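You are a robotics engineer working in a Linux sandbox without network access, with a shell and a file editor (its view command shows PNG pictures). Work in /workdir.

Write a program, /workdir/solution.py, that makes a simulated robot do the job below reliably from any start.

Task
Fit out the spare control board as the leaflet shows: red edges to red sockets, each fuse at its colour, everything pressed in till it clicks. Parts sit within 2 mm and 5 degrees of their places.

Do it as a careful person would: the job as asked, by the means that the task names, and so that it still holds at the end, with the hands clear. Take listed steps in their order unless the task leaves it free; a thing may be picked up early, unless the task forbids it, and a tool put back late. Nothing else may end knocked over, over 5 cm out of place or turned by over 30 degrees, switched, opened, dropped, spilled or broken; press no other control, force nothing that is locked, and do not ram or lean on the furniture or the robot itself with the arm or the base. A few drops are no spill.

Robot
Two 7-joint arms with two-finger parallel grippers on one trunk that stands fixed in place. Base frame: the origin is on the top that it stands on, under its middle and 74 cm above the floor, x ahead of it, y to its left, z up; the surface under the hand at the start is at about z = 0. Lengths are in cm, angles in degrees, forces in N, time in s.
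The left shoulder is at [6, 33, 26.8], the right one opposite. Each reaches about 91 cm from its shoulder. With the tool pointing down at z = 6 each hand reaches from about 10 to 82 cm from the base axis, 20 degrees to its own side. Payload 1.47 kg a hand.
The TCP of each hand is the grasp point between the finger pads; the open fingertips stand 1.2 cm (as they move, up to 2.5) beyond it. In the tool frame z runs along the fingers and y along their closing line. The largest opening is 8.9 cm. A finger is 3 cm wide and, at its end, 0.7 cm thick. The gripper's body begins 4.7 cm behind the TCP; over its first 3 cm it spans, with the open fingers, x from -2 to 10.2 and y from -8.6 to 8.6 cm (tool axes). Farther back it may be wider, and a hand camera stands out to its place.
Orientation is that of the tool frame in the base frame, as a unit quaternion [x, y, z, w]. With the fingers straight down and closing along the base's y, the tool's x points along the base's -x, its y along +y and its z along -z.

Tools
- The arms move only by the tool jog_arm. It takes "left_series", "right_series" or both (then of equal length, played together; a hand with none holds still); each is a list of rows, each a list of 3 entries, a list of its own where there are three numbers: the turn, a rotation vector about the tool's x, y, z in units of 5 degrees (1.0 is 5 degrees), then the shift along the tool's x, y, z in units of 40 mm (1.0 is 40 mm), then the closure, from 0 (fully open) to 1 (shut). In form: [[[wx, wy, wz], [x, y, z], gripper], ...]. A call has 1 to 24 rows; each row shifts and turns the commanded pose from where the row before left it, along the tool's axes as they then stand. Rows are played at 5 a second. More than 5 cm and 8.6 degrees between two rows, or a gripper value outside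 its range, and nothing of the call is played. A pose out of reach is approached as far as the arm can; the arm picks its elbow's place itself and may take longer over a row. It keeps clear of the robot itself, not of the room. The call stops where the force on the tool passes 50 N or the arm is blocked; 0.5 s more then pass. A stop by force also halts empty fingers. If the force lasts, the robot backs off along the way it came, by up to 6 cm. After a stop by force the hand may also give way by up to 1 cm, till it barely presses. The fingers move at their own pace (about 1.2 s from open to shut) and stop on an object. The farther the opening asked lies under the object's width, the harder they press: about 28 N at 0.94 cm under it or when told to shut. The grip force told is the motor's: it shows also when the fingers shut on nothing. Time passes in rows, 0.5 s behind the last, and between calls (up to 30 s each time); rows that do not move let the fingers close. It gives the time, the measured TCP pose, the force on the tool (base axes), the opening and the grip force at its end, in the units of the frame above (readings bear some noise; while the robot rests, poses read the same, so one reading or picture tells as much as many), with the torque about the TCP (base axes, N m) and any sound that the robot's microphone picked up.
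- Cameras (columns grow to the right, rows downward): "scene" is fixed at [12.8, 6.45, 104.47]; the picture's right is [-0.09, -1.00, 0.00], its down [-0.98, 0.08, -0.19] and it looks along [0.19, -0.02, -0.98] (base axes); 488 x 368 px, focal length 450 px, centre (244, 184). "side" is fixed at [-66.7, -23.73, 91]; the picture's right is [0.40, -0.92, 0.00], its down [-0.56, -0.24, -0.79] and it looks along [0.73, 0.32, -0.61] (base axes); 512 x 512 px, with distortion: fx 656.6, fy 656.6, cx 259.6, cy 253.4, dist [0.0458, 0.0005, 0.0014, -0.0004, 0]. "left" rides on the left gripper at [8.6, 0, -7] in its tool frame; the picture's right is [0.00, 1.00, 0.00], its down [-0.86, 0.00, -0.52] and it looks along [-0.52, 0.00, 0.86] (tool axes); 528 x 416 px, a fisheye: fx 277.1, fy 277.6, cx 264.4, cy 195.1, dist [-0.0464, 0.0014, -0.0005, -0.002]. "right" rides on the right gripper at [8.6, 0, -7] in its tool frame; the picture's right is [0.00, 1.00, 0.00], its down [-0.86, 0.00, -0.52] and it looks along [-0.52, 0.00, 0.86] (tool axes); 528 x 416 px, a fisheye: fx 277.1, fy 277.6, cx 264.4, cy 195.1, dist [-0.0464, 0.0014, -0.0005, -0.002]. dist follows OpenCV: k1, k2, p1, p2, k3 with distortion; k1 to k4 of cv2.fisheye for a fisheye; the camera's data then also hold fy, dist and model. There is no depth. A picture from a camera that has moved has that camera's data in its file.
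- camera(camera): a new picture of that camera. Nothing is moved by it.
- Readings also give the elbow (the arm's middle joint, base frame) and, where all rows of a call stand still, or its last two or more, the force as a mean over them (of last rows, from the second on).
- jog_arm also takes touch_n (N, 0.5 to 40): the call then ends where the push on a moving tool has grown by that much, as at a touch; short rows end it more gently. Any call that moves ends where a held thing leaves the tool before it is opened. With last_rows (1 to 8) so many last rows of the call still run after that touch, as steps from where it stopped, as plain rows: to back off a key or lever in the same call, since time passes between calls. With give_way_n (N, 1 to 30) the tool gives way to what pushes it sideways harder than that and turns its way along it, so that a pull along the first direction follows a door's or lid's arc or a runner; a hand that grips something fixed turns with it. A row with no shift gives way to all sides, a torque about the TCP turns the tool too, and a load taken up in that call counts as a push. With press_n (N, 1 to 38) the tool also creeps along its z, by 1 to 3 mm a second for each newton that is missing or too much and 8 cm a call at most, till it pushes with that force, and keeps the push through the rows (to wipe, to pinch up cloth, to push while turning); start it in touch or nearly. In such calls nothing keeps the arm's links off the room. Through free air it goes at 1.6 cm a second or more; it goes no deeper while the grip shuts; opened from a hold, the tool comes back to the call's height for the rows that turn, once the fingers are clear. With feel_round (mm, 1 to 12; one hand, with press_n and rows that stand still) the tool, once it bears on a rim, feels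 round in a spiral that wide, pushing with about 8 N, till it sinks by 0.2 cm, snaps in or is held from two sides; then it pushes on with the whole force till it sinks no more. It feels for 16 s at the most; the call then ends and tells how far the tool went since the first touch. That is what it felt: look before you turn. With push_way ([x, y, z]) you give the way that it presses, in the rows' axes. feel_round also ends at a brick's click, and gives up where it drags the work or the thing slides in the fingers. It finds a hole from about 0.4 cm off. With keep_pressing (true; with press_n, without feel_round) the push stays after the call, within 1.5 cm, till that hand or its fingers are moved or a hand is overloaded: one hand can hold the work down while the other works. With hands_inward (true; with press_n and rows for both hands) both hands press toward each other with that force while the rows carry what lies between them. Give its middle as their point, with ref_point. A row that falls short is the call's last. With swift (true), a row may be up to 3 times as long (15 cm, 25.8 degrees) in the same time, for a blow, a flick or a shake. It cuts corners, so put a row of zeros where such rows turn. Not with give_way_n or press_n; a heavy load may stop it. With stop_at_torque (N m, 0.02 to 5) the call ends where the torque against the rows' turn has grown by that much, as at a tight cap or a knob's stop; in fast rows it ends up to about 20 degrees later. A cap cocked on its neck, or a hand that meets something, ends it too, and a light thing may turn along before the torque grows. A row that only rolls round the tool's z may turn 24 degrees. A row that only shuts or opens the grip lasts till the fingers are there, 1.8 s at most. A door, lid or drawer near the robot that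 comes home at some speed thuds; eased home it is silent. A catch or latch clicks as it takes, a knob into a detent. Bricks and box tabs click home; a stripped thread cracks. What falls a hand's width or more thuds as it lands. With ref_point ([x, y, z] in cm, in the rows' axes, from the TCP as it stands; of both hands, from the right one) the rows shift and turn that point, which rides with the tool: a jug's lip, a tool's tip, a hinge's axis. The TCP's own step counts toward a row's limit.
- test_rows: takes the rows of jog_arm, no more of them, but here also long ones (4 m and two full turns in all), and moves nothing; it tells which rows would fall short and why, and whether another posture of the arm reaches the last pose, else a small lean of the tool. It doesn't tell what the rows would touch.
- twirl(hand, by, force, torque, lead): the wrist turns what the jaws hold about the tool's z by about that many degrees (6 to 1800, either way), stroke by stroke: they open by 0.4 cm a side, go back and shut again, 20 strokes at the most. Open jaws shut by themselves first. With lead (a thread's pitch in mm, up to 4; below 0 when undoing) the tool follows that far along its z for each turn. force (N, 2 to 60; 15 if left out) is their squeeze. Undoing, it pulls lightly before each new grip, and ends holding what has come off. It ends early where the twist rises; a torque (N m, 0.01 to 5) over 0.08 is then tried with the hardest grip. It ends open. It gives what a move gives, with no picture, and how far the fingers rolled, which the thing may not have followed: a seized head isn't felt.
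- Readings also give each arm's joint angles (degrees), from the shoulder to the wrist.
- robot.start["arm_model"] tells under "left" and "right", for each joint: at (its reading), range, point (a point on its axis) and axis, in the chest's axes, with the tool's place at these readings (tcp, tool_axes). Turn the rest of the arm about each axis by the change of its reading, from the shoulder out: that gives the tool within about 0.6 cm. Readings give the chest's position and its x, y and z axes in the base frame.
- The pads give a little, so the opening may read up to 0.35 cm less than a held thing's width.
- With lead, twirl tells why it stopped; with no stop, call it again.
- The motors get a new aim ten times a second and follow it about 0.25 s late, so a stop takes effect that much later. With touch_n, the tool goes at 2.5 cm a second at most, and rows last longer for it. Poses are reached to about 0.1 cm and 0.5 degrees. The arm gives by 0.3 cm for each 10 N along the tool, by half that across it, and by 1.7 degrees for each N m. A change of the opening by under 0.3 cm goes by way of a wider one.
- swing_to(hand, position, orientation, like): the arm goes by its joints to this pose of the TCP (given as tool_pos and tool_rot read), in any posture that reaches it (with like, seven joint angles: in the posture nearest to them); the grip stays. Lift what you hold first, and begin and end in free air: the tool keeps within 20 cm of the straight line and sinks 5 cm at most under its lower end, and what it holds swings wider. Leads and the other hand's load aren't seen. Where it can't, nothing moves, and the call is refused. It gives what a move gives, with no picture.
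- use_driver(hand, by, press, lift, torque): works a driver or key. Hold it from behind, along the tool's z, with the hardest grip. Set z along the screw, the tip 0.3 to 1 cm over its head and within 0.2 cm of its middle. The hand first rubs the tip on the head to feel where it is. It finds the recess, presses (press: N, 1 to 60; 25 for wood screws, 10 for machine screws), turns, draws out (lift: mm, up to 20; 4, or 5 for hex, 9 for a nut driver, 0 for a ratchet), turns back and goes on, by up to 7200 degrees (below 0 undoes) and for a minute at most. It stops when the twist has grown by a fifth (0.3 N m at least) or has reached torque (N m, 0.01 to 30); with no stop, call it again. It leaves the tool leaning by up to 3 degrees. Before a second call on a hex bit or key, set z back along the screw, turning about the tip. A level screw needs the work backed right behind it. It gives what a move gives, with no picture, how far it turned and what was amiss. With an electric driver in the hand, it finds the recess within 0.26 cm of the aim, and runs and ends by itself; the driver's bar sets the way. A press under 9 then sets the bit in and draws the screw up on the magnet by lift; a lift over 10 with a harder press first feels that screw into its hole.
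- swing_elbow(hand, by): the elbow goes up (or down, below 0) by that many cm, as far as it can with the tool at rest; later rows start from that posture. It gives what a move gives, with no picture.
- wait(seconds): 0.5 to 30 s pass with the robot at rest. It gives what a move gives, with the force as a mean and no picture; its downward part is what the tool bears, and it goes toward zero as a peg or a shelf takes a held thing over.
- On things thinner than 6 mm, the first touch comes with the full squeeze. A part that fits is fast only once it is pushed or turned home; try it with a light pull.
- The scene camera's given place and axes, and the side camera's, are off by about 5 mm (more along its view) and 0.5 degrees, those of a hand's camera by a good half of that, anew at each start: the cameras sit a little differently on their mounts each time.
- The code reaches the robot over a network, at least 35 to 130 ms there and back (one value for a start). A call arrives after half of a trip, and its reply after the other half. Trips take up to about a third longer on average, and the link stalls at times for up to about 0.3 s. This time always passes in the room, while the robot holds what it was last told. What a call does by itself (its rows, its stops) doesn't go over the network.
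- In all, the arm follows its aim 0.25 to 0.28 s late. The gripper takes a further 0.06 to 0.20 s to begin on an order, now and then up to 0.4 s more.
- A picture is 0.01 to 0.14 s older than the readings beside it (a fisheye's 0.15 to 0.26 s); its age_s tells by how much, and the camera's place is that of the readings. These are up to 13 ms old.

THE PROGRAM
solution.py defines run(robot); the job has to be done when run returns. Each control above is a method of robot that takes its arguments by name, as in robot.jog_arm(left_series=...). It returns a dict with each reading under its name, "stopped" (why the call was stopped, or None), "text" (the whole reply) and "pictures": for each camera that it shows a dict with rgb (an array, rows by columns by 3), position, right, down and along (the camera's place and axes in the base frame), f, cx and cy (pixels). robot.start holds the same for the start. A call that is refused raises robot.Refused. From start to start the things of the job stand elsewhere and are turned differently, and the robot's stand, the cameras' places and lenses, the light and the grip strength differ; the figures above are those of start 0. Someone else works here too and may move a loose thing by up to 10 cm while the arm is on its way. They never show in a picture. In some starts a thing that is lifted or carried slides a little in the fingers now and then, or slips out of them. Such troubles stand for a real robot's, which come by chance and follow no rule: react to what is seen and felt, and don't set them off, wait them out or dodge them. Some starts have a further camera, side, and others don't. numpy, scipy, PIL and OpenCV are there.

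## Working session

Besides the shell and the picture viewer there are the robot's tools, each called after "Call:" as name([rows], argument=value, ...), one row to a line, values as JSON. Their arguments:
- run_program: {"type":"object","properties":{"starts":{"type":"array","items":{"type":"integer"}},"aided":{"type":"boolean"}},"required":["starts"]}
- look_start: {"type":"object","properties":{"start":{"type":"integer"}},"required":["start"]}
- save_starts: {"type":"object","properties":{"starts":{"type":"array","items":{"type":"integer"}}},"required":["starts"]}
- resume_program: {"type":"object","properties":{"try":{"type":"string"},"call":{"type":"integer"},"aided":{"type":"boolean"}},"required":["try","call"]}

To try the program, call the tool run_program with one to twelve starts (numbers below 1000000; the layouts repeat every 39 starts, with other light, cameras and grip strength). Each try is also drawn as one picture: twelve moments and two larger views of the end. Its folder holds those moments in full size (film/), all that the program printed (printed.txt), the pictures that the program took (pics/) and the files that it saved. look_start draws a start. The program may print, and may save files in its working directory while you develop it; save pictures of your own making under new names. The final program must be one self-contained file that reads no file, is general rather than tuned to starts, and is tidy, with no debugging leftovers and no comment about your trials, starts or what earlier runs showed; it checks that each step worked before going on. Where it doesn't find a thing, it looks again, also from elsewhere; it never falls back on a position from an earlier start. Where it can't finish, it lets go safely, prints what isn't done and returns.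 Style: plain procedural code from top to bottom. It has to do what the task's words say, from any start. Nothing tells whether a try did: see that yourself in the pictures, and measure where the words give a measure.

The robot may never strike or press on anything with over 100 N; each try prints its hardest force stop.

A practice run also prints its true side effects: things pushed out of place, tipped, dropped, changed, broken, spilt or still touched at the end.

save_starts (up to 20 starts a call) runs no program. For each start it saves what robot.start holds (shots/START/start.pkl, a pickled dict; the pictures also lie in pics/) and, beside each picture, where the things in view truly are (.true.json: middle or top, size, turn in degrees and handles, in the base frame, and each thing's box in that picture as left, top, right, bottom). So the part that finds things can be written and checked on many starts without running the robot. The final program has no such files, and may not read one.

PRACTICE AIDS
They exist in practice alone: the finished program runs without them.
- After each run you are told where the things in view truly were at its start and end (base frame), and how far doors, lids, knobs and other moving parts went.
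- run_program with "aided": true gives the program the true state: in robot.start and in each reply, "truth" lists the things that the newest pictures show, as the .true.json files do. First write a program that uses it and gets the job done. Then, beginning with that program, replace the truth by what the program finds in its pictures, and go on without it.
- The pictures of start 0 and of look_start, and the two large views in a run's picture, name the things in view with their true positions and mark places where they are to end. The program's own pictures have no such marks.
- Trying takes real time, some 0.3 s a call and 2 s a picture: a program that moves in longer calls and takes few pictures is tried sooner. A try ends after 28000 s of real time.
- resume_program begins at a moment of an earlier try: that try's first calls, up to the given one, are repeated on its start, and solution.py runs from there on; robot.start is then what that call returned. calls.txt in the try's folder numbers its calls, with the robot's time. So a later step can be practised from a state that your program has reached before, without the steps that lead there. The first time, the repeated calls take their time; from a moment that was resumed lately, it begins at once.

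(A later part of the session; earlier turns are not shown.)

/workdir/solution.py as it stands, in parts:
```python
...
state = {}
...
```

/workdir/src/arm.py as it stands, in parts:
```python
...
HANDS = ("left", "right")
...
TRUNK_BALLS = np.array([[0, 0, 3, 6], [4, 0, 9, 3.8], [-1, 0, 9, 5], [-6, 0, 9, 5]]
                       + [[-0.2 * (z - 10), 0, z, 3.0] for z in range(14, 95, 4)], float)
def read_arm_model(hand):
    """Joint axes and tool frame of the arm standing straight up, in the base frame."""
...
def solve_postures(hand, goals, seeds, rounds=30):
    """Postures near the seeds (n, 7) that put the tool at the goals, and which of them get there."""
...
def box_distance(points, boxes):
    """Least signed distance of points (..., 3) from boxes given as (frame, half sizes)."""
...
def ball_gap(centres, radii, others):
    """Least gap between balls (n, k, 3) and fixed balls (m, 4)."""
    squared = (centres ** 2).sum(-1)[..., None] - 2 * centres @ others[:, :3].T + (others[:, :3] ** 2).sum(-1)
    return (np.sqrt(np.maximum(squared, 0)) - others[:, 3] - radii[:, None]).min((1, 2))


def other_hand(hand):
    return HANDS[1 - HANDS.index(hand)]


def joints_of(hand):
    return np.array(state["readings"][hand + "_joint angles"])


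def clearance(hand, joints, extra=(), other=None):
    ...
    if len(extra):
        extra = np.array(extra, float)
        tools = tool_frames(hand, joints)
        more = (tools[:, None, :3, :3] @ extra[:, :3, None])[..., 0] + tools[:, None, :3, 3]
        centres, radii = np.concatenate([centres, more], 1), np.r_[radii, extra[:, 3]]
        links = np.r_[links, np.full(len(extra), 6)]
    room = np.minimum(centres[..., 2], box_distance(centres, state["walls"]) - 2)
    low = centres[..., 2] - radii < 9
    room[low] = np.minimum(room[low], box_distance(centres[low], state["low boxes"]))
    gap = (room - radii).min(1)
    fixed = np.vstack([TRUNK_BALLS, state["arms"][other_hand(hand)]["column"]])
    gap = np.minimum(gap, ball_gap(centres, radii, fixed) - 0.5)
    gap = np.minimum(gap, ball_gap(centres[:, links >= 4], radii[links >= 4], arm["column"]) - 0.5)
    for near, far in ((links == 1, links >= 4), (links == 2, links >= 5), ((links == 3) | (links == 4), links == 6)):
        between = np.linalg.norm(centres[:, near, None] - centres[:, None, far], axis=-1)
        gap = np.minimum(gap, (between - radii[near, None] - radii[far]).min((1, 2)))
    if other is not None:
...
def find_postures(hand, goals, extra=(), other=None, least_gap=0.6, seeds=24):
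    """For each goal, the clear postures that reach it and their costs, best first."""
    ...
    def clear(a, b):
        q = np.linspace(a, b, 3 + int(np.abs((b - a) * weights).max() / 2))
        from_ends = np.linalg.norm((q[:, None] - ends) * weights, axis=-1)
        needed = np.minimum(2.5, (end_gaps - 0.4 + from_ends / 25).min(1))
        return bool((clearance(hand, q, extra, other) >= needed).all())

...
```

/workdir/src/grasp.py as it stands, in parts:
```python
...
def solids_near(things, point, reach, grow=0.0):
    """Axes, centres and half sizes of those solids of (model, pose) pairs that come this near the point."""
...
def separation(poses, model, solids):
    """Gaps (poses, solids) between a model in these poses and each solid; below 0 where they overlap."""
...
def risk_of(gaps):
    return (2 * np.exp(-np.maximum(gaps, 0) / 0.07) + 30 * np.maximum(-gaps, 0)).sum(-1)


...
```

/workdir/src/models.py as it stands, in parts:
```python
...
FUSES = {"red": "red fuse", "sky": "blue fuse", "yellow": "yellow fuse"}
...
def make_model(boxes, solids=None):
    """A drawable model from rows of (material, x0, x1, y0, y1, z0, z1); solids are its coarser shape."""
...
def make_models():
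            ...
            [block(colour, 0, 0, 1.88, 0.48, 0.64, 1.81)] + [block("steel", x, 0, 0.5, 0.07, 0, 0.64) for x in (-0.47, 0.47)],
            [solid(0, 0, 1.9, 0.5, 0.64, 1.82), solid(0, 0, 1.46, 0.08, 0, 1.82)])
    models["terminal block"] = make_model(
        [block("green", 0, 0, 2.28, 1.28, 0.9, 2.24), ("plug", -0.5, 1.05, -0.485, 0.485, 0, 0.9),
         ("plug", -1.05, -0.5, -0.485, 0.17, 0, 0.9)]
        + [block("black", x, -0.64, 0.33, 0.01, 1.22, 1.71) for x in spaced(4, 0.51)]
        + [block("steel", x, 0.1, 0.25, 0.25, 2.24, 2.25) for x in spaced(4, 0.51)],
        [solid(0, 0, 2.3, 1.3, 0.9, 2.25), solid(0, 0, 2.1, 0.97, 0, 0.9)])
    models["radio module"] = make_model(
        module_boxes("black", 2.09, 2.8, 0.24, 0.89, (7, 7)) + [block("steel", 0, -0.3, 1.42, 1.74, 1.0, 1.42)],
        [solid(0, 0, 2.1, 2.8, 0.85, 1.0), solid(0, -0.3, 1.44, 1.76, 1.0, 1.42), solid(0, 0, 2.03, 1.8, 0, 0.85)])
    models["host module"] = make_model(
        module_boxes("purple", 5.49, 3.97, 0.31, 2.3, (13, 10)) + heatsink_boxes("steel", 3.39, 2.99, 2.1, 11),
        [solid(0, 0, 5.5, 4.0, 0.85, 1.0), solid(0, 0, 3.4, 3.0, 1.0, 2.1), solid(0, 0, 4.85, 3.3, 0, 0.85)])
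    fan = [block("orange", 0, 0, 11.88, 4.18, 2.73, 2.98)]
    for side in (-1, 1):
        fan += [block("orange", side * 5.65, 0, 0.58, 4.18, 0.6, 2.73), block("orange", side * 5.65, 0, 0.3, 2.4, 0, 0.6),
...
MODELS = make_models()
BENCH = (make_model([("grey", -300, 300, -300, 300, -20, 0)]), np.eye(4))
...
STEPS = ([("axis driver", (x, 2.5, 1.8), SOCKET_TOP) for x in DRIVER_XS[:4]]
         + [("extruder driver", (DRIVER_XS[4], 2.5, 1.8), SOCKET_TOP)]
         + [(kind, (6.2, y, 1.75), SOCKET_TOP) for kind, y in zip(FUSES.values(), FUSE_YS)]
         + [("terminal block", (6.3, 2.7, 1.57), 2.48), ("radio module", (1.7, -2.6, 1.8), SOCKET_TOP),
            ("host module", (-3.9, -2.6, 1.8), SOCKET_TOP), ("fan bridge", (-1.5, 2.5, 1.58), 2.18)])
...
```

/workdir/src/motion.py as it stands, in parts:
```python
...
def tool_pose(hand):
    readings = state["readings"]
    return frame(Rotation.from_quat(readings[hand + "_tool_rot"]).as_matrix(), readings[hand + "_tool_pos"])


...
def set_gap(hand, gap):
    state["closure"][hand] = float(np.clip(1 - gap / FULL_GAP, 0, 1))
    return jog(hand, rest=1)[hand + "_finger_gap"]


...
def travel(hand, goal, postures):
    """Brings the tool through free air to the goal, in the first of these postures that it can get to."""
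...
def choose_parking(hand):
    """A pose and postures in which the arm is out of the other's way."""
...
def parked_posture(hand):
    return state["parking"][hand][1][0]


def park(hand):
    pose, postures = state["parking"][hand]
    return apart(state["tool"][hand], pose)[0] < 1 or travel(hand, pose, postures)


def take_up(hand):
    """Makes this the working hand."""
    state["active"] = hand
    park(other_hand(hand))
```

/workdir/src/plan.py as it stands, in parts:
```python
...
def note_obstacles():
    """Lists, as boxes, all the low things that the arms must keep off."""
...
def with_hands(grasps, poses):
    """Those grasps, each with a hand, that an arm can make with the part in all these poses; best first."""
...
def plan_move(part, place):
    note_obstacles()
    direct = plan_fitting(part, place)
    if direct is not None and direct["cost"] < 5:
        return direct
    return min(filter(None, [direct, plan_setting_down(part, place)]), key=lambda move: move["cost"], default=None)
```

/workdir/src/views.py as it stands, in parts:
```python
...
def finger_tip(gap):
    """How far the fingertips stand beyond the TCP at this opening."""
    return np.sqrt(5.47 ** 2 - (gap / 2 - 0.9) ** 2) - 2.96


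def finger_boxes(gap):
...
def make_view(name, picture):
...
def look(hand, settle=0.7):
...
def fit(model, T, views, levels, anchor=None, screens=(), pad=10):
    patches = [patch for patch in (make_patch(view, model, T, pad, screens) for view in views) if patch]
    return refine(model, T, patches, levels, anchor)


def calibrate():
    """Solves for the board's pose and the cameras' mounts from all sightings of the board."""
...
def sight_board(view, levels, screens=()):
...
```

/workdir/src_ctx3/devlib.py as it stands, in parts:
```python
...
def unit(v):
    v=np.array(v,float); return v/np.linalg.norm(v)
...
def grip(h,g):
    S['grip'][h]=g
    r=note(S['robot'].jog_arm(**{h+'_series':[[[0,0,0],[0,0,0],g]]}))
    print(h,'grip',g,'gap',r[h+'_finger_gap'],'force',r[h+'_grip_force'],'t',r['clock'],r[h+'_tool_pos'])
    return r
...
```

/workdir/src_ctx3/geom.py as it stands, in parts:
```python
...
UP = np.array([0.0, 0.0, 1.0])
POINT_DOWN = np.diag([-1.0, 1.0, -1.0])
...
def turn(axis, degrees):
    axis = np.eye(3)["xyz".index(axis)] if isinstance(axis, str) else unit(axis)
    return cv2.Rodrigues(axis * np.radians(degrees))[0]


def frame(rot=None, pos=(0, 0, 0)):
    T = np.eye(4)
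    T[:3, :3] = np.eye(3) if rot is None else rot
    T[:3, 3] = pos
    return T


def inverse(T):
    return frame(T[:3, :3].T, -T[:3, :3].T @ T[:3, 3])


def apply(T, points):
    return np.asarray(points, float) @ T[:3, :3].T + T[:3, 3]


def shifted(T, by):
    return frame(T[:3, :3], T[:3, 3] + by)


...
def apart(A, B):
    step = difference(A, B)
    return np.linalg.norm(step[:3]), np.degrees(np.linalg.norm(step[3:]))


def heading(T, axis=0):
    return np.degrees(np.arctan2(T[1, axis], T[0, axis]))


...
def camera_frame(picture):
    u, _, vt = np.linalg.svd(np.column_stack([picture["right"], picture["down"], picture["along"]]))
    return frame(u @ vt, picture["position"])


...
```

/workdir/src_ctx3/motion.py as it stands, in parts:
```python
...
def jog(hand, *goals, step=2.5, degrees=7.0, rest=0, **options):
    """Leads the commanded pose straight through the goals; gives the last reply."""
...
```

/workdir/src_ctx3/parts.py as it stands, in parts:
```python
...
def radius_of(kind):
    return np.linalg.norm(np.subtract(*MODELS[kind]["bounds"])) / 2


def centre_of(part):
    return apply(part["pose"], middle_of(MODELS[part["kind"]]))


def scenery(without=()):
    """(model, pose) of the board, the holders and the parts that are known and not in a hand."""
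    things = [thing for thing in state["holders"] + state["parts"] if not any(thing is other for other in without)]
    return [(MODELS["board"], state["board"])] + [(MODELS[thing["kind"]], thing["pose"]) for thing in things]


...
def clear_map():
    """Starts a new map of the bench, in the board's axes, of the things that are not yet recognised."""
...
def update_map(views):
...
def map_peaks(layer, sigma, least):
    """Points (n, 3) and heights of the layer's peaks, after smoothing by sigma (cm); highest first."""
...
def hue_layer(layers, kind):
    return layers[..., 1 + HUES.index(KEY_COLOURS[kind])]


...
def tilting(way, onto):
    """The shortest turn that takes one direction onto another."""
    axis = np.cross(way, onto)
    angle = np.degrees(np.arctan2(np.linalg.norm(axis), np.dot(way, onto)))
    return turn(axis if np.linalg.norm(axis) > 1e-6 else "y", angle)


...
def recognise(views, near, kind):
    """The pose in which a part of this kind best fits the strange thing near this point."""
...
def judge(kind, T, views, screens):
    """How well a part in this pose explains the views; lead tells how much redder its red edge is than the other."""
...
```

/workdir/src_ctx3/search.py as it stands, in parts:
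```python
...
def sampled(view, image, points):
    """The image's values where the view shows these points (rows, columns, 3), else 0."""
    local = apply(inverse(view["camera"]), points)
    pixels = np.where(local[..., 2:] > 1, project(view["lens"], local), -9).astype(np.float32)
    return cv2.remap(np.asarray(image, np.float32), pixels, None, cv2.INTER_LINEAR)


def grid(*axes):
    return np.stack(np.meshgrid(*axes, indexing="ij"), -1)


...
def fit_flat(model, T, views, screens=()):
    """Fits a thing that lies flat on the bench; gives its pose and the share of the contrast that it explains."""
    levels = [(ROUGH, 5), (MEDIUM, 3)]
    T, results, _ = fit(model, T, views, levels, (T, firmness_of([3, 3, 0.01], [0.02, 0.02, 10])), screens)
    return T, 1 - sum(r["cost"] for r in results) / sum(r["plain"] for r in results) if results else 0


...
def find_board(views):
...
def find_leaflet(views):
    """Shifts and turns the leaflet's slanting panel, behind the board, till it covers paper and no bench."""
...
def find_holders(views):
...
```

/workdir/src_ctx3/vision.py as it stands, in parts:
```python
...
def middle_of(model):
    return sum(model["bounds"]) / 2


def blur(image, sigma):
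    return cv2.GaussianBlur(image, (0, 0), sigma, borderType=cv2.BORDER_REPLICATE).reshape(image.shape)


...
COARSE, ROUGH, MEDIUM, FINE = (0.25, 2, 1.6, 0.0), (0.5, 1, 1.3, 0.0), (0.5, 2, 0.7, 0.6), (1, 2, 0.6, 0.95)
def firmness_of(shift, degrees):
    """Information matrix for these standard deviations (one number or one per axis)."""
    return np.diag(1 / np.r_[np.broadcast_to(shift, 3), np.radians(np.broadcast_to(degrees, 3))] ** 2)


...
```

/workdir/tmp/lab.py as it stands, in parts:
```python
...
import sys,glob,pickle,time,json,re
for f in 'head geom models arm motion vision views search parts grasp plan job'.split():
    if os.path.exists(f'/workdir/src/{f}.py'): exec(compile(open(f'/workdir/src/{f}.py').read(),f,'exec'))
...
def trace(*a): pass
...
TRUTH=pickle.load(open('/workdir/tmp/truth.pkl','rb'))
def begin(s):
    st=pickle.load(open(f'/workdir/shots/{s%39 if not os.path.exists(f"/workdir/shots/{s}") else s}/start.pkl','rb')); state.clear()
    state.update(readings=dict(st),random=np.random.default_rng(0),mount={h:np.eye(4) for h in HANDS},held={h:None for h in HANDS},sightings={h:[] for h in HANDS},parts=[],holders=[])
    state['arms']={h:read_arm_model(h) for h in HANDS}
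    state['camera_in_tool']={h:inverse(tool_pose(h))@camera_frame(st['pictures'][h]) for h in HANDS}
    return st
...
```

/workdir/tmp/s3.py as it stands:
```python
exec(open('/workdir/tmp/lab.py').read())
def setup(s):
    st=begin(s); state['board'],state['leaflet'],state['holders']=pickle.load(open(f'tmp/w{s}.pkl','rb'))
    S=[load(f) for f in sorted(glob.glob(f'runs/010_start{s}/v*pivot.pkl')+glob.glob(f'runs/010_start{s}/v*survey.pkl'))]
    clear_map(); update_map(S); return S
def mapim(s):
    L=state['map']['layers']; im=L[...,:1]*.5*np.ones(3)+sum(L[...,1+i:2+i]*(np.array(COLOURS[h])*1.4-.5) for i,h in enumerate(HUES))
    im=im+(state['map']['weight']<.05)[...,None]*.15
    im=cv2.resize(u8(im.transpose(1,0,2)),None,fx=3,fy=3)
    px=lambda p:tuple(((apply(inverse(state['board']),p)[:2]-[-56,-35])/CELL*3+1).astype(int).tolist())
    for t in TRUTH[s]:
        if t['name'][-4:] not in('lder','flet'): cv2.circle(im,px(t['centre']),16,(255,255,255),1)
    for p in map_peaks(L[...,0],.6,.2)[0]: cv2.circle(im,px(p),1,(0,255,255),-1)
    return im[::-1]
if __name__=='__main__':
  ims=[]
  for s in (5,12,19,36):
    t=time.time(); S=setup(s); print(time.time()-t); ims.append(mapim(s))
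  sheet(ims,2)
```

```bash
cd /workdir && cat > src/finding.py <<'E'
# ---------------------------------------------------------------- looking round

TILT_COSTS = {"above": {-31: 0, -15: 0.7, 0: 2}, "close": {15: 0, 0: 0.4, 28: 0.8, -20: 1.2}, "board": {0: 0, 15: 1, -15: 1}}


def sight_cost(cameras, target):
    """Low for camera places from which nothing known stands before the target."""
    ways = cameras - target
    lengths = np.linalg.norm(ways, axis=1)[:, None, None]
    points = target + ways[:, None] / lengths * (2.5 + (lengths - 2.5) * np.linspace(0, 1, 14)[:, None] ** 1.5)
    fixed = np.vstack([TRUNK_BALLS] + [state["arms"][hand]["column"] for hand in HANDS])
    tall = np.minimum(box_distance(points, state["walls"]).min(1), ball_gap(points, np.zeros(14), fixed))
    return 8 * (tall < 0.3) + 1.5 * (box_distance(points, state["low boxes"]).min(1) < 0)


def view_of(target, distance, manner, earlier=(), hands=HANDS, spread=45):
    """A picture of the target, from a side that the earlier views have not had; None if no hand gets near."""
    off_axis = np.radians({"above": 31, "close": 22, "board": 15}[manner])
    azimuths = np.arange(0, 360, 30) + state["random"].uniform(0, 30)
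    turns = [turn("z", azimuth) @ POINT_DOWN @ turn("y", -tilt) for tilt in TILT_COSTS[manner] for azimuth in azimuths]
    lens = state["camera_in_tool"]["left"][:3, 3]
    for reach in (distance, distance + 8, distance + 18):
        local = lens + reach * np.array([-np.sin(off_axis), 0, np.cos(off_axis)])
        poses = np.array([frame(rot, target - rot @ local) for rot in turns])
        cameras = poses[:, :3, :3] @ lens + poses[:, :3, 3]
        penalties = np.repeat(list(TILT_COSTS[manner].values()), len(azimuths)) + sight_cost(cameras, target)
        for view in earlier:
            alike = np.clip((cameras - target) @ unit(view["camera"][:3, 3] - target) / reach, -1, 1)
            penalties += np.maximum(0, spread - np.degrees(np.arccos(alike))) / 3
        options = []
        for hand in sorted(hands, key=lambda hand: hand != state["active"]):
            if not options or options[0][0] > 4.5:
                found = find_postures(hand, poses, [[0, 0, 0.8, 2.6]], parked_posture(other_hand(hand)), 1.2, 7)
                for T, (postures, costs), penalty in zip(poses, found, penalties):
                    way = np.abs((postures - joints_of(hand)) * [1, 1, 1, 1, 0.7, 0.7, 0.4]).max(1) / 60
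                    totals = 0.6 * costs + way + penalty + 1.0 * (hand != state["active"])
                    options += [(totals.min(), hand, T, postures[np.argsort(totals)])] if len(totals) and penalty < 8 else []
                options.sort(key=lambda option: option[0])
        for _, hand, T, postures in options[:3]:
            take_up(hand)
            if state["closure"][hand] < 1:
                set_gap(hand, 0)
            if travel(hand, T, postures):
                return look(hand)
    return None


def note_room(views):
    """Finds the leaflet anew, and lists it with the walls that stand round the bench."""
    board, leaflet = state["board"], find_leaflet(views)
    state["leaflet"] = leaflet
    state["walls"] = [(board @ frame(None, [0, 92, 0]), np.array([300, 50, 300])),
                      (board @ frame(None, [-111, 0, 0]), np.array([50, 300, 300])),
                      (board @ frame(None, [95, 32, 13]), np.array([28, 12, 14])),
                      (leaflet @ PANEL @ frame(None, [0, 16.2, -0.2]), np.array([21, 16.3, 0.5])),
                      (leaflet @ frame(None, [0, 5, 6.7]), np.array([21, 5, 6.6]))]


def first_look():
    """Finds the board and the leaflet, with the hands high and their cameras turned this way and that."""
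    views = [make_view(name, picture) for name, picture in state["readings"]["pictures"].items()]
    for hand in HANDS:
        state["closure"][hand] = 1.0
    wrist = frame(None, [0, 0, -17])
    raised = {hand: shifted(T, max(0, 30 - T[2, 3]) * UP) for hand, T in state["tool"].items()}
    for pitch, roll in ((35, 0), (10, 25), (10, -25), (-20, 0)):
        for hand in HANDS:
            jog(hand, raised[hand] @ wrist @ frame(turn("x", roll) @ turn("y", pitch)) @ inverse(wrist), step=3)
            views.append(look(hand))
        state["board"] = find_board(views)
        if state["board"] is not None:
            note_room(views)
            return views
    return None


def calibrate_hand(hand):
    views = []
    for _ in range(3):
        view = view_of(apply(state["board"], [0, 0, 1.5]), 15, "board", views, [hand], 30)
        if view is not None:
            sight_board(view, [(ROUGH, 5), (MEDIUM, 4), (FINE, 5)])
            calibrate()
            views.append(view)
    return views


def survey(views, first_time=False):
    """Looks over the whole bench, finds the holders and maps what else lies there."""
    for hand, places in zip(HANDS, ([(-27, -12), (-27, 10), (0, 10)], [(0, -14), (27, -12), (27, 10)])):
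        if first_time:
            views += calibrate_hand(hand)
        views += filter(None, [view_of(apply(state["board"], [x, y, 0]), 30, "above") for x, y in places])
    views = [view for view in views if view["name"] in HANDS]
    for view in views:
        view["camera"] = view["nominal"] @ state["mount"][view["name"]]
    note_room(views)
    state["holders"], state["tried"] = find_holders(views), []
    clear_map()
    update_map(views)
    note_obstacles()


def glance(at):
    """Maps the surroundings of a place anew."""
    update_map(list(filter(None, [view_of(at * [1, 1, 0], 30, "above")])))
    note_obstacles()


def settled(kind, T):
    """The pose levelled, where it is nearly so, and set on what it lies on."""
    model = MODELS[kind]
    middle = apply(T, middle_of(model))
    rot = T[:3, :3] @ tilting(unit(T[2, :3] * (np.abs(T[2, :3]) > 0.075)), T[2, :3])
    poses = np.array([frame(rot, middle - rot @ middle_of(model) + rise * UP) for rise in np.arange(-0.34, 0.35, 0.02)])
    ground = solids_near([BENCH] + scenery(state["parts"]), middle, radius_of(kind) + 4)
    free = separation(poses, model, ground).min(1) > -0.015
    return poses[free.argmax() or len(poses) // 2]


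def refit(part, views, spread):
    """Fits a part that lies still to new views, and tells whether it is there."""
    kind, T, screens = part["kind"], part["pose"], scenery([part])
    for levels in ([(ROUGH, 3), (MEDIUM, 3)], [(FINE, 4)]):
        T = settled(kind, T)
        T = fit(MODELS[kind], T, views, levels, (T, 30 * firmness_of([spread, spread, 0.04], [2, 2, 40 * spread])), screens)[0]
    verdict = judge(kind, T, views, screens)
    trace("refit", part, (T, verdict))
    if verdict["good"]:
        part["pose"] = T
    return verdict["good"]


def loose_parts():
    return [part for part in state["parts"] if not part["seated"]]


def forget(part):
    state["parts"] = [other for other in state["parts"] if other is not part]


def lose(part, at):
    """Notes that a part is not where it was thought to be, and where to look for it first."""
    forget(part)
    state["hints"].append(np.array(at))
    state["tried"] = [place for place in state["tried"] if np.linalg.norm(place - at) > 15]


def still_wanted(kind):
    return sum(step[0] == kind for step in STEPS) - sum(part["kind"] == kind and part["seated"] for part in state["parts"])


def identify(views, near):
    """The part that best explains the strange thing near this point, or None."""
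    steps = np.arange(-2, 2.1, 0.1)
    points = grid(near[0] + steps, near[1] + steps, near[2:])[:, :, 0]
    areas = np.mean([[sampled(view, layer * view["judged"], points).sum() / 100 for layer in cv2.split(view["strange"])]
                     for view in views], 0)
    best, most = None, 0
    for kind in KEY_COLOURS:
        least = 0.0 if kind == "radio module" else 0.25 * min(1.0, 0.3 * areas[0]) + 0.4 * areas[1:].max()
        if still_wanted(kind) and hue_layer(areas, kind) >= least and (best is None or kind != "radio module" or most < 0):
            T = recognise(views, near, kind)
            verdict = judge(kind, T, views, scenery())
            trace("identify", (kind, near, areas), (T, verdict))
            part = {"kind": kind, "pose": T, "seated": False}
            apart_from_known = all(np.linalg.norm(centre_of(part) - centre_of(other)) > 1 for other in state["parts"])
            if verdict["good"] and verdict["gain"] > most and apart_from_known:
                best, most = part, verdict["gain"]
    return best


def inspect(at, size=1.5):
    """Looks closely at a place from two sides, and brings what is known of the things there up to date."""
    views = []
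    state["tried"].append(at)
    for _ in range(2):
        views += filter(None, [view_of(at, 13 + 1.6 * size, "close", views)])
    if len(views) < 2:
        return
    for holder in state["holders"]:
        if np.abs(apply(inverse(holder["pose"]), at)[:2] / (11, 8)).max() < 1:
            T, share = fit_flat(MODELS[holder["kind"]], holder["pose"], views, scenery([holder]))
            holder["pose"] = T if share > 0.15 else holder["pose"]
    for part in loose_parts():
        if np.linalg.norm((centre_of(part) - at)[:2]) < 4 and not refit(part, views, 0.2):
            forget(part)
    update_map(views)
    done = []
    for _ in range(4):
        peaks = [peak for peak in map_peaks(state["map"]["layers"][..., 0], 0.5, 0.15)[0]
                 if np.linalg.norm((peak - at)[:2]) < 3.5 + size and all(np.linalg.norm(peak - other) > 1.5 for other in done)]
        if not peaks:
            break
        peak = min(peaks, key=lambda peak: np.linalg.norm(peak - at))
        part = identify(views, peak)
        if part is None or np.linalg.norm(centre_of(part) - peak) < radius_of(part["kind"]):
            done.append(peak)
        if part is not None:
            same = [other for other in loose_parts() if other["kind"] == part["kind"]]
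            if len(same) >= still_wanted(part["kind"]):
                forget(same[0])
            state["parts"].append(part)
            refit(part, views, 0.1)
            update_map(views)
    for part in loose_parts():
        part["inspected"] = part.get("inspected") or np.linalg.norm((centre_of(part) - at)[:2]) < 1 + 1.2 * size
    note_obstacles()


def likeliest_place(kind):
    """Where on the map a part of this kind most likely lies, and how likely."""
    layers, sigma = state["map"]["layers"], 0.45 * radius_of(kind)
    own = hue_layer(layers, kind)
    layer = 0.6 * layers[..., 0] + own - 0.5 * layers[..., 1:].max(-1) if kind == "radio module" else own + 0.1 * layers[..., 0]
    places, heights = map_peaks(layer, sigma, 0.02)
    for place in state["tried"]:
        heights = heights * np.where(np.linalg.norm((places - place)[:, :2], axis=1) < 2.5, 0.15, 1)
    return (places[heights.argmax()], heights.max()) if len(places) else (None, 0)


def least_seen_place():
    chart = state["map"]
    local = apply(inverse(state["board"]), chart["points"])
    unseen = chart["inside"] * np.exp(-chart["weight"] / 0.15) * (np.abs(local[..., :2]) < (44, 26)).all(-1)
    unseen = blur(unseen, 3 / CELL) * state["random"].uniform(0.5, 1, unseen.shape)
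    return chart["points"].reshape(-1, 3)[unseen.argmax()]


def find_part(kind):
    """A loose part of this kind, seen from close by; None if it is nowhere to be found."""
    for attempt in range(1, 25):
        known = [part for part in loose_parts() if part["kind"] == kind]
        for part in known:
            if part.get("inspected"):
                return part
        place, likelihood = likeliest_place(kind)
        if known:
            known[0]["inspected"] = True
            inspect(centre_of(known[0]), radius_of(kind))
        elif state["hints"]:
            glance(state["hints"].pop())
        elif attempt % 10 == 0:
            survey([])
        elif place is None or (likelihood < 0.1 and attempt % 2):
            glance(least_seen_place())
        else:
            inspect(place, radius_of(kind))
    return None
E
cat > src/job.py <<'E'
# ---------------------------------------------------------------- taking, fitting and laying down parts


def raised(tool, height):
    """The tool pose this much higher, along the steepest way that keeps the fingers beside what they grip."""
    return shifted(tool, height * unit(UP - tool[2, 1] * tool[:3, 1]))


def hover(hand, tool, postures):
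    """Brings the tool to a stand above this pose, in a posture from which it can go straight down to it."""
    take_up(hand)
    goal = raised(tool, 5.5)
    above, reached = solve_postures(hand, goal, postures)
    above = above[reached][:4]
    return travel(hand, goal, above[np.argsort(np.abs(above - joints_of(hand)).max(1) / 100 + np.arange(len(above)) / 2)])


def back_off(hand, height=5.0):
    jog(hand, raised(state["tool"][hand], height), step=1.5, touch_n=15)


def holds(hand, move):
    return -0.4 < state["readings"][hand + "_finger_gap"] - move["width"] < 0.3


def let_go(hand, move, part):
    """Opens the fingers a little and lifts them clear."""
    part["pose"] = state["tool"][hand] @ part["in_hand"]
    set_gap(hand, move["width"] + SLACK)
    state["held"][hand] = None
    state["parts"].append(part)
    back_off(hand)


def pick(part, move):
    """Takes the part and lifts it; tells whether it is in the hand."""
    hand, model = move["hand"], MODELS[part["kind"]]
    if not hover(hand, part["pose"] @ move["tool"], move["postures"][0]):
        return False
    set_gap(hand, move["width"] + SLACK)
    for height, spread in ((4.0, 0.25), (1.0, 0.08)):
        stopped = jog(hand, raised(part["pose"] @ move["tool"], height), touch_n=6)["stopped"]
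        if stopped or not refit(part, [look(hand)], spread):
            back_off(hand, 5.5 - height)
            lose(part, centre_of(part))
            return False
    goal = part["pose"] @ move["tool"]
    jog(hand, raised(goal, 0.5), raised(goal, -0.04), step=0.25, touch_n=5, rest=1)
    trace("at grasp", hand, goal)
    if apart(state["tool"][hand], goal)[0] < 0.4:
        set_gap(hand, 0)
    if not holds(hand, move):
        set_gap(hand, move["width"] + SLACK)
        back_off(hand)
        lose(part, centre_of(part))
        return False
    in_hand = inverse(state["tool"][hand]) @ part["pose"]
    gripped = model["centres"][move["solid"]]
    rot = tilting(in_hand[:3, move["axis"]], [0, 1, 0]) @ in_hand[:3, :3]
    part["in_hand"] = frame(rot, apply(in_hand, gripped) * [1, 0, 1] - rot @ gripped)
    part["rise"] = state["tool"][hand][2, :3]
    forget(part)
    state["held"][hand] = part
    note_obstacles()
    back_off(hand)
    return True


def measure_held(hand, part, height=None):
    """Looks where the part sits in the fingers; height is that of its pins, if they bear on something.

    Gives the view, or None if the part is not recognised.
    """
    view, kind = look(hand), part["kind"]
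    model, tool, screens = MODELS[kind], view["tool"], scenery()
    known = tool @ part["in_hand"]
    to_tool = np.kron(np.eye(2), tool[:3, :3].T)
    loose = 30 * to_tool.T @ firmness_of([0.4, 0.06, 0.4], [1.5, 12, 1.5]) @ to_tool
    T = fit(model, known, [view], [(ROUGH, 4), (MEDIUM, 4)], (known, loose), screens, 20)[0]
    ray = unit(apply(T, middle_of(model)) - view["camera"][:3, 3])
    slid = np.linalg.norm(np.cross(ray, apply(T, middle_of(model)) - apply(known, middle_of(model))))
    way, depth_spread = tool[:3, :3] @ part["rise"], 0.04 + max(0, slid - 0.1)
    if height is not None:
        way, depth_spread, known = UP, 0.04, shifted(known, (height - known[2, 3]) * UP)
    loose[:3, :3] += 30 * np.outer(way, way) / depth_spread ** 2
    T = fit(model, T, [view], [(MEDIUM, 2), (FINE, 5)], (known, loose), screens)[0]
    verdict = judge(kind, T, [view], screens)
    trace("held", part, (inverse(tool) @ T, slid, verdict))
    if verdict["share"] < 0.3:
        return None
    part["in_hand"] = inverse(tool) @ T
    return view


def board_in(view, screens=()):
    """The board's pose as this view shows it."""
    anchor = (state["board"], 50 * firmness_of([0.08, 0.08, 0.04], 0.15))
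    return fit(MODELS["board"], state["board"], [view], [(MEDIUM, 2), (FINE, 3)], anchor, scenery()[1:] + list(screens))[0]


def insert(part, move, rim):
    """Lines the held part up over its seat and pushes it in; tells how far above its seat it ended."""
    hand, seat = move["hand"], move["goal"]
    on_board, entry = inverse(state["board"]) @ seat, rim - seat[2, 3]
    goal, clicks = seat @ inverse(part["in_hand"]), state["clicks"]
    for height in (2.2, 0.35, 0.35, 0.35):
        jog(hand, shifted(goal, (entry + height) * UP), step=0.6, touch_n=8)
        view = measure_held(hand, part) if holds(hand, move) else None
        if view is None:
            return None
        seen = board_in(view, [(MODELS[part["kind"]], view["tool"] @ part["in_hand"])])
        goal = seen @ on_board @ inverse(part["in_hand"])
        trace("over seat", hand, (goal, seen))
        if height > 1 or apart(shifted(goal, (view["tool"] - goal)[2, 3] * UP), view["tool"])[0] > 0.25:
            continue
        jog(hand, shifted(goal, (entry + 0.1) * UP), shifted(goal, -0.3 * UP), step=0.1, touch_n=12, rest=1)
        left = (state["tool"][hand] - goal)[2, 3]
        trace("pushed", hand, goal)
        if state["clicks"] > clicks or left < entry - 0.3:
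            return left
        if measure_held(hand, part, rim - 0.03) is not None:
            goal = seen @ on_board @ inverse(part["in_hand"])
        jog(hand, shifted(state["tool"][hand], 0.6 * UP), touch_n=8)
    return None


def set_down(part, move, pose):
    """Lowers the held part to this pose till it touches, and lets go."""
    hand = move["hand"]
    goal = pose @ inverse(part["in_hand"])
    jog(hand, raised(goal, 1.5), touch_n=5)
    if measure_held(hand, part) is not None:
        goal = pose @ inverse(part["in_hand"])
    jog(hand, raised(goal, 0.4), raised(goal, -0.5), step=0.2, touch_n=3)
    let_go(hand, move, part)


def press_home(part):
    """Presses on the part with the shut fingertips; tells whether it clicked."""
    model, clicks = MODELS[part["kind"]], state["clicks"]
    top = apply(part["pose"], model["bounds"][1] * UP)
    fingers = make_model(finger_boxes(0)[:2] + finger_boxes(0)[3:5])
    tools = np.array([frame(turn("z", heading(part["pose"]) + yaw) @ POINT_DOWN, top + finger_tip(0) * UP) for yaw in range(0, 360, 30)])
    risks = risk_of(separation(tools, fingers, solids_near([BENCH] + scenery([part]), top, 5)))
    grasps = [{"cost": risk, "tool": inverse(part["pose"]) @ tool, "width": 0} for risk, tool in zip(risks, tools)]
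    for move in with_hands(grasps, [part["pose"]])[:2]:
        hand, goal = move["hand"], part["pose"] @ move["tool"]
        if hover(hand, goal, move["postures"][0]):
            set_gap(hand, 0)
            jog(hand, shifted(goal, UP), touch_n=6)
            look(hand)
            jog(hand, shifted(goal, 0.3 * UP), shifted(goal, -1.5 * UP), step=0.15, touch_n=20)
            back_off(hand)
            break
    return state["clicks"] > clicks


def off_seat(part, seat):
    """Sideways distance, height and angle of the part from its seat."""
    middle = middle_of(MODELS[part["kind"]])
    offset = apply(part["pose"], middle) - apply(seat, middle)
    return np.linalg.norm(offset[:2]), offset[2], apart(part["pose"], seat)[1]


def check_seated(part, seat, views):
    """Measures a part that was put in its seat; tells whether it sits true."""
    model, screens = MODELS[part["kind"]], scenery([part])
    anchor = (seat, 30 * firmness_of([0.3, 0.3, 0.06 if len(views) == 1 else 0.5], 8))
    part["pose"] = fit(model, part["pose"], views, [(ROUGH, 3), (MEDIUM, 3), (FINE, 4)], anchor, screens)[0]
    sideways, height, angle = off_seat(part, seat)
    verdict = judge(part["kind"], part["pose"], views, screens)
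    trace("seated", part, (sideways, height, angle, verdict))
    return verdict["share"] > 0.3 and sideways < 0.2 and height < 0.2 and angle < 5


def finish_seating(part, move, clicked):
    """Checks the released part, and presses it home if need be; tells whether it sits in its seat."""
    seat = move["goal"]
    if clicked and check_seated(part, seat, [look(move["hand"])]):
        return True
    for attempt in range(3):
        views = []
        for _ in range(2):
            views += filter(None, [view_of(centre_of(part), 13 + 1.6 * radius_of(part["kind"]), "close", views)])
        if check_seated(part, seat, views) and (clicked or attempt == 2):
            return True
        sideways, height, angle = off_seat(part, seat)
        if attempt == 2 or sideways > 0.4 or height > 0.7 or angle > 18:
            return False
        clicked = press_home(part) or clicked


def carry(part, move, rim):
    """Takes the part to its seat or to a better spot; tells whether it now sits in its seat."""
    hand, origin, clicks = move["hand"], part["pose"], state["clicks"]
    if not pick(part, move):
        return False
    there = holds(hand, move) and hover(hand, move["goal"] @ inverse(part["in_hand"]), move["postures"][1])
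    if there and not move["fitting"]:
        set_down(part, move, move["goal"])
        return False
    if there and insert(part, move, rim) is not None:
        let_go(hand, move, part)
        if finish_seating(part, move, state["clicks"] > clicks):
            part.update(seated=True, pose=move["goal"])
            return True
        lose(part, centre_of(part))
        return False
    jog(hand, rest=4)
    if holds(hand, move):
        back_off(hand, 4.0 * there)
        hover(hand, origin @ inverse(part["in_hand"]), move["postures"][0])
    if holds(hand, move):
        set_down(part, move, origin)
    else:
        state["held"][hand] = None
        lose(part, state["tool"][hand][:3, 3])
    return False


def fit_part(kind, place, rim):
    """Finds a part of this kind and fits it in its place; tells whether that worked."""
    for attempt in range(12):
        state["setbacks"] = max(0, attempt - 1)
        part = find_part(kind)
        if part is None:
            return False
        move = plan_move(part, place)
        trace("plan", part, move)
        if move is None:
            lose(part, centre_of(part))
        elif carry(part, move, rim):
            return True
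    return False


def prepare(robot):
    state.clear()
    state.update(robot=robot, readings=dict(robot.start), random=np.random.default_rng(0), clicks=0, setbacks=0,
                 active="left", parts=[], holders=[], hints=[], tried=[], closure={hand: 0.0 for hand in HANDS},
                 held={hand: None for hand in HANDS}, mount={hand: np.eye(4) for hand in HANDS},
                 sightings={hand: [] for hand in HANDS})
    state["tool"] = {hand: tool_pose(hand) for hand in HANDS}
    state["arms"] = {hand: read_arm_model(hand) for hand in HANDS}
    state["camera_in_tool"] = {hand: inverse(tool_pose(hand)) @ camera_frame(robot.start["pictures"][hand]) for hand in HANDS}


def run(robot):
    prepare(robot)
    views = first_look()
    if views is None:
        print("The board was not found; nothing is fitted.")
        return
    note_obstacles()
    state["parking"] = {hand: choose_parking(hand) for hand in HANDS}
    survey(views, first_time=True)
    del views
    for number, step in enumerate(STEPS):
        if not fit_part(*step):
            print("Not fitted:", ", ".join(kind for kind, _, _ in STEPS[number:]))
            break
    else:
        print("All parts are fitted.")
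    for hand in HANDS:
        park(hand)
E
cat > tmp/p1.py <<'E'
__name__='x'; exec(open('/workdir/tmp/s3.py').read())
def world(s):
    S=setup(s); state.update(active='left',setbacks=0,tried=[],hints=[])
    state['tool']={h:np.eye(4) for h in HANDS}
    L=state['leaflet']; globals()['find_leaflet']=lambda v:L; note_room([])
    fz=list(FUSES.values())
    for t in TRUTH[s]:
        k=t['name']
        if k[-4:] in('lder','flet'): continue
        if k=='blade fuse':
            if not fz: continue
            k=fz.pop()
        rot=turn('z',t['yaw'])@turn('x' if 'fuse' in k or s%2 else 'y',t['tilt']*(1 if s%3 else -1))
        T=frame(rot,np.array(t['centre'])-rot@middle_of(MODELS[k]))
        state['parts'].append(dict(kind=k,pose=settled(k,T),seated=False,tilt=t['tilt']))
    update_map(S); update_map(S); update_map(S); note_obstacles()
    state['parking']={h:choose_parking(h) for h in HANDS}
def desc(part,m):
    if m is None: return 'None'
    ln=lambda T:round(np.degrees(np.arccos(-T[2,2])))*(1 if T[2,0]>0 else -1)
    tip=apply(m['tool'],[0,0,finger_tip(m['width'])])
    return f"{'FIT' if m['fitting'] else 'down'} {m['hand']} cost {m['cost']:.2f} grip {m['solid']},{m['axis']} lean {ln(part['pose']@m['tool'])} -> {ln(m['goal']@m['tool'])} tip {tip.round(2)} short {m['short']:.2f}"
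if __name__=='x' and len(sys.argv)>1 and sys.argv[0].endswith('p1.py'):
  for s in map(int,sys.argv[1:]):
    world(s); print('start',s,len(state['low boxes']))
    for kind,place,rim in STEPS:
        c=[p for p in loose_parts() if p['kind']==kind]
        if not c: continue
        part=c[0]
        for i in range(4):
            t=time.time(); m=plan_move(part,place); print('  ',kind,part['tilt'],apply(inverse(state['board']),centre_of(part)).round(1),desc(part,m),'%.1fs'%(time.time()-t),flush=True)
            if m is None: forget(part); break
            part['pose']=m['goal']
            if m['fitting']: part['seated']=True; break
E
sed -i 's/search parts grasp plan job/search parts grasp plan finding job/' tmp/lab.py
(python tmp/p1.py 5 12 > tmp/o1.txt 2>&1 &  python tmp/p1.py 19 36 > tmp/o2.txt 2>&1; wait); cat tmp/o1.txt tmp/o2.txt
```

```text
start 5 22
   axis driver 0 [-16.7  12.    1.1] FIT left cost 0.64 grip 1,0 lean 0 -> 0 tip [ 0.   -0.37  1.35] short 0.00 0.5s
   axis driver 0 [-35.8 -12.8   1.1] FIT left cost 0.75 grip 1,1 lean 0 -> 0 tip [0.79 0.   1.34] short 0.00 0.6s
   axis driver 0 [12.9 13.4  1.1] FIT left cost 0.98 grip 1,1 lean 5 -> 5 tip [0.61 0.   1.45] short 0.00 0.8s
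   axis driver 180 [-4.3 11.4  1.1] down left cost 11.61 grip 0,1 lean -30 -> 60 tip [-0.75  0.    1.24] short 0.01 2.1s
   axis driver 180 [-24.8 -18.2   0.7] down left cost 4.10 grip 1,1 lean 54 -> -36 tip [-0.72  0.    1.3 ] short 0.00 1.4s
   axis driver 180 [-22.4 -17.    1.1] FIT left cost 0.69 grip 1,1 lean 0 -> 0 tip [0.75 0.   1.35] short 0.00 0.8s
   extruder driver 0 [ -8.9 -11.9   1.1] FIT left cost 0.90 grip 1,1 lean -15 -> -15 tip [0.72 0.   1.72] short 0.00 0.9s
   red fuse 90 [25.2 12.4  0.2] down right cost 10.50 grip 0,0 lean 0 -> 0 tip [ 0.   -0.04  1.43] short 0.00 0.9s
   red fuse 90 [ 22.  -18.2   0.2] FIT right cost 7.23 grip 0,0 lean 62 -> -28 tip [0.   1.19 1.11] short 0.02 1.1s
   blue fuse 105 [27.5 -8.9  0.7] None 0.2s
   yellow fuse 90 [18.9 -3.3  0.7] down right cost 15.35 grip 1,2 lean 30 -> 30 tip [-1.1   0.61  0.91] short 0.00 0.9s
   yellow fuse 90 [ 14.8 -14.6   0.2] FIT left cost 8.85 grip 0,0 lean 65 -> -25 tip [0.   1.22 0.73] short 0.08 0.9s
   terminal block 0 [ 3.3 -8.   1.1] FIT left cost 1.05 grip 0,1 lean -15 -> -15 tip [0.53 0.   1.65] short 0.00 0.5s
   radio module 0 [30.3  1.5  1.2] FIT left cost 1.23 grip 0,1 lean -5 -> -5 tip [-0.22  0.    0.42] short 0.00 0.5s
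   host module 7 [20.8  4.9  1.3] FIT left cost 0.59 grip 1,0 lean 2 -> -5 tip [ 0.   -0.12  1.46] short 0.00 0.9s
   fan bridge 0 [  3.  -17.6   2. ] FIT right cost 1.67 grip 0,1 lean -15 -> -15 tip [-0.18  0.    1.94] short 0.00 0.8s
start 12 23
   axis driver 0 [-26.6 -13.1   1.1] FIT left cost 4.65 grip 1,1 lean -5 -> -5 tip [-0.11  0.    1.41] short 0.00 0.5s
   axis driver 0 [ 9.8 -2.4  1.7] FIT right cost 2.70 grip 1,1 lean 23 -> 23 tip [-0.51  0.    2.02] short 0.00 0.8s
   axis driver 0 [-12.2  11.2   1.1] FIT left cost 2.12 grip 1,1 lean -25 -> -25 tip [0.21 0.   1.61] short 0.00 0.9s
   axis driver 0 [-24.6  10.3   1.1] FIT left cost 1.60 grip 1,1 lean 25 -> 25 tip [0.26 0.   1.57] short 0.00 0.9s
   extruder driver 100 [-18.5  -5.5   0.7] None 0.4s
   red fuse 62 [27.1  6.7  1.2] FIT left cost 2.22 grip 0,0 lean -27 -> 35 tip [ 0.   -0.17  1.15] short 0.00 0.5s
   blue fuse 90 [ 32.8 -10.4   0.2] down left cost 10.12 grip 0,0 lean 0 -> 0 tip [0.   0.07 1.32] short 0.00 0.8s
   blue fuse 90 [38.8  3.4  0.2] FIT right cost 6.53 grip 0,0 lean 62 -> -28 tip [ 0.   -1.27  1.04] short 0.06 0.8s
   yellow fuse 90 [16.4 -8.8  0.2] down right cost 9.99 grip 0,0 lean -25 -> -25 tip [ 0.   -0.51  2.15] short 0.04 0.8s
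   yellow fuse 90 [31.6 14.2  0.2] FIT right cost 4.74 grip 0,0 lean 55 -> -35 tip [ 0.   -1.09  0.59] short 0.00 0.2s
   terminal block 0 [  3.7 -18.3   1.1] FIT right cost 1.19 grip 0,1 lean 0 -> 0 tip [-0.03  0.    1.28] short 0.00 0.4s
   radio module 41 [2.8 7.6 1.2] FIT right cost 5.67 grip 0,1 lean 0 -> 41 tip [0.36 0.   1.  ] short 0.01 1.8s
   host module 0 [14.  10.8  1. ] FIT right cost 2.67 grip 0,1 lean -15 -> -15 tip [-0.28  0.    0.71] short 0.00 0.9s
   fan bridge 0 [ 0.1 14.8  2. ] FIT right cost 1.60 grip 0,1 lean 15 -> 15 tip [-0.22  0.    2.07] short 0.00 0.7s
start 19 23
   axis driver 0 [  3.  -12.3   1.1] FIT left cost 0.94 grip 1,1 lean -15 -> -15 tip [-0.26  0.    1.63] short 0.00 0.6s
   axis driver 0 [  0.6 -19.9   1.1] FIT right cost 1.29 grip 1,1 lean -5 -> -5 tip [0.83 0.   1.45] short 0.00 0.7s
   axis driver 0 [-23.1  -3.4   1.8] FIT left cost 1.19 grip 1,1 lean -15 -> -15 tip [0.56 0.   1.39] short 0.00 1.0s
   axis driver 0 [ -7.1 -11.5   1.1] FIT left cost 1.41 grip 1,1 lean 0 -> 0 tip [0.8  0.   1.33] short 0.00 1.0s
   extruder driver 0 [-18.   10.    1.1] FIT left cost 0.67 grip 1,1 lean 0 -> 0 tip [0.66 0.   1.33] short 0.00 0.9s
   red fuse 90 [ 3.1 -6.5  0.9] down left cost 11.55 grip 1,2 lean 5 -> 5 tip [-1.44  0.    0.91] short 0.02 1.0s
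   red fuse 90 [ 25.6 -19.4   0.2] FIT left cost 6.39 grip 0,0 lean 60 -> -30 tip [0.   1.19 0.98] short 0.28 0.9s
   blue fuse 90 [ 28.  -12.1   0.2] down left cost 8.39 grip 0,0 lean 0 -> 0 tip [ 0.   -0.05  1.18] short 0.00 0.9s
   blue fuse 90 [35.2 -8.6  0.2] FIT right cost 6.69 grip 0,0 lean 61 -> -29 tip [0.   1.19 0.98] short 0.28 0.9s
   yellow fuse 180 [15.3 -5.1  0.9] None 0.7s
   terminal block 0 [ 7.9 12.5  1.1] FIT left cost 0.96 grip 0,1 lean -5 -> -5 tip [0.11 0.   1.38] short 0.00 0.5s
   radio module 0 [27.  10.8  0.7] FIT left cost 1.31 grip 0,1 lean 5 -> 5 tip [0.15 0.   0.43] short 0.00 0.6s
   host module 0 [ 11.5 -21.1   1. ] FIT right cost 1.47 grip 1,1 lean -15 -> -15 tip [-0.46  0.    1.68] short 0.00 0.8s
   fan bridge 2 [-2.1 11.8  2. ] FIT left cost 0.89 grip 0,1 lean -5 -> -5 tip [-0.06  0.    2.01] short 0.00 0.8s
start 36 20
   axis driver 0 [-16.2   5.    1.1] FIT left cost 0.59 grip 1,0 lean 0 -> 0 tip [ 0.   -0.37  1.35] short 0.00 0.5s
   axis driver 100 [-27.9 -15.4   0.7] FIT left cost 5.42 grip 1,1 lean 62 -> -38 tip [0.94 0.   1.32] short 0.08 1.2s
   axis driver 0 [-25.3   8.8   1.1] FIT left cost 0.77 grip 1,1 lean 5 -> 5 tip [0.68 0.   1.33] short 0.00 0.8s
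   axis driver 0 [16.1 16.7  1.1] FIT left cost 0.87 grip 1,1 lean -5 -> -5 tip [0.66 0.   1.45] short 0.00 0.8s
   extruder driver 0 [-14.9  15.8   1.1] FIT left cost 0.79 grip 1,1 lean 0 -> 0 tip [0.77 0.   1.34] short 0.00 0.8s
   red fuse 90 [ 9.8 10.   0.2] down left cost 10.52 grip 0,0 lean 0 -> 0 tip [0.   0.06 1.53] short 0.00 1.0s
   red fuse 90 [-20.    2.2   0.2] FIT left cost 7.26 grip 0,0 lean 61 -> -29 tip [ 0.   -1.17  1.  ] short 0.30 1.0s
   blue fuse 90 [26.   9.3  0.2] down left cost 11.10 grip 0,0 lean 0 -> 0 tip [0.   0.05 1.3 ] short 0.00 0.9s
   blue fuse 90 [34.  15.4  0.2] FIT left cost 7.91 grip 0,0 lean 62 -> -28 tip [ 0.   -1.27  1.04] short 0.02 0.9s
   yellow fuse 90 [21.  -4.   0.8] down left cost 17.62 grip 1,2 lean 0 -> 0 tip [-1.86  0.14  0.91] short 0.06 0.9s
   yellow fuse 90 [-15.2  14.2   0.2] FIT left cost 6.68 grip 0,0 lean 59 -> -31 tip [ 0.   -1.17  0.65] short 0.01 0.9s
   terminal block 0 [28.1 -9.   1.1] None 1.1s
   radio module 25 [-1.1 -7.4  1. ] FIT left cost 4.42 grip 0,0 lean 25 -> 0 tip [0.   1.02 0.76] short 0.01 0.5s
   host module 0 [ 13.7 -11.6   1. ] FIT right cost 1.12 grip 1,0 lean 5 -> 5 tip [ 0.   -0.12  1.46] short 0.00 0.9s
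   fan bridge 0 [ 0.8 13.   2. ] FIT left cost 0.89 grip 0,1 lean -4 -> -4 tip [-0.06  0.    2.04] short 0.00 0.8s
```

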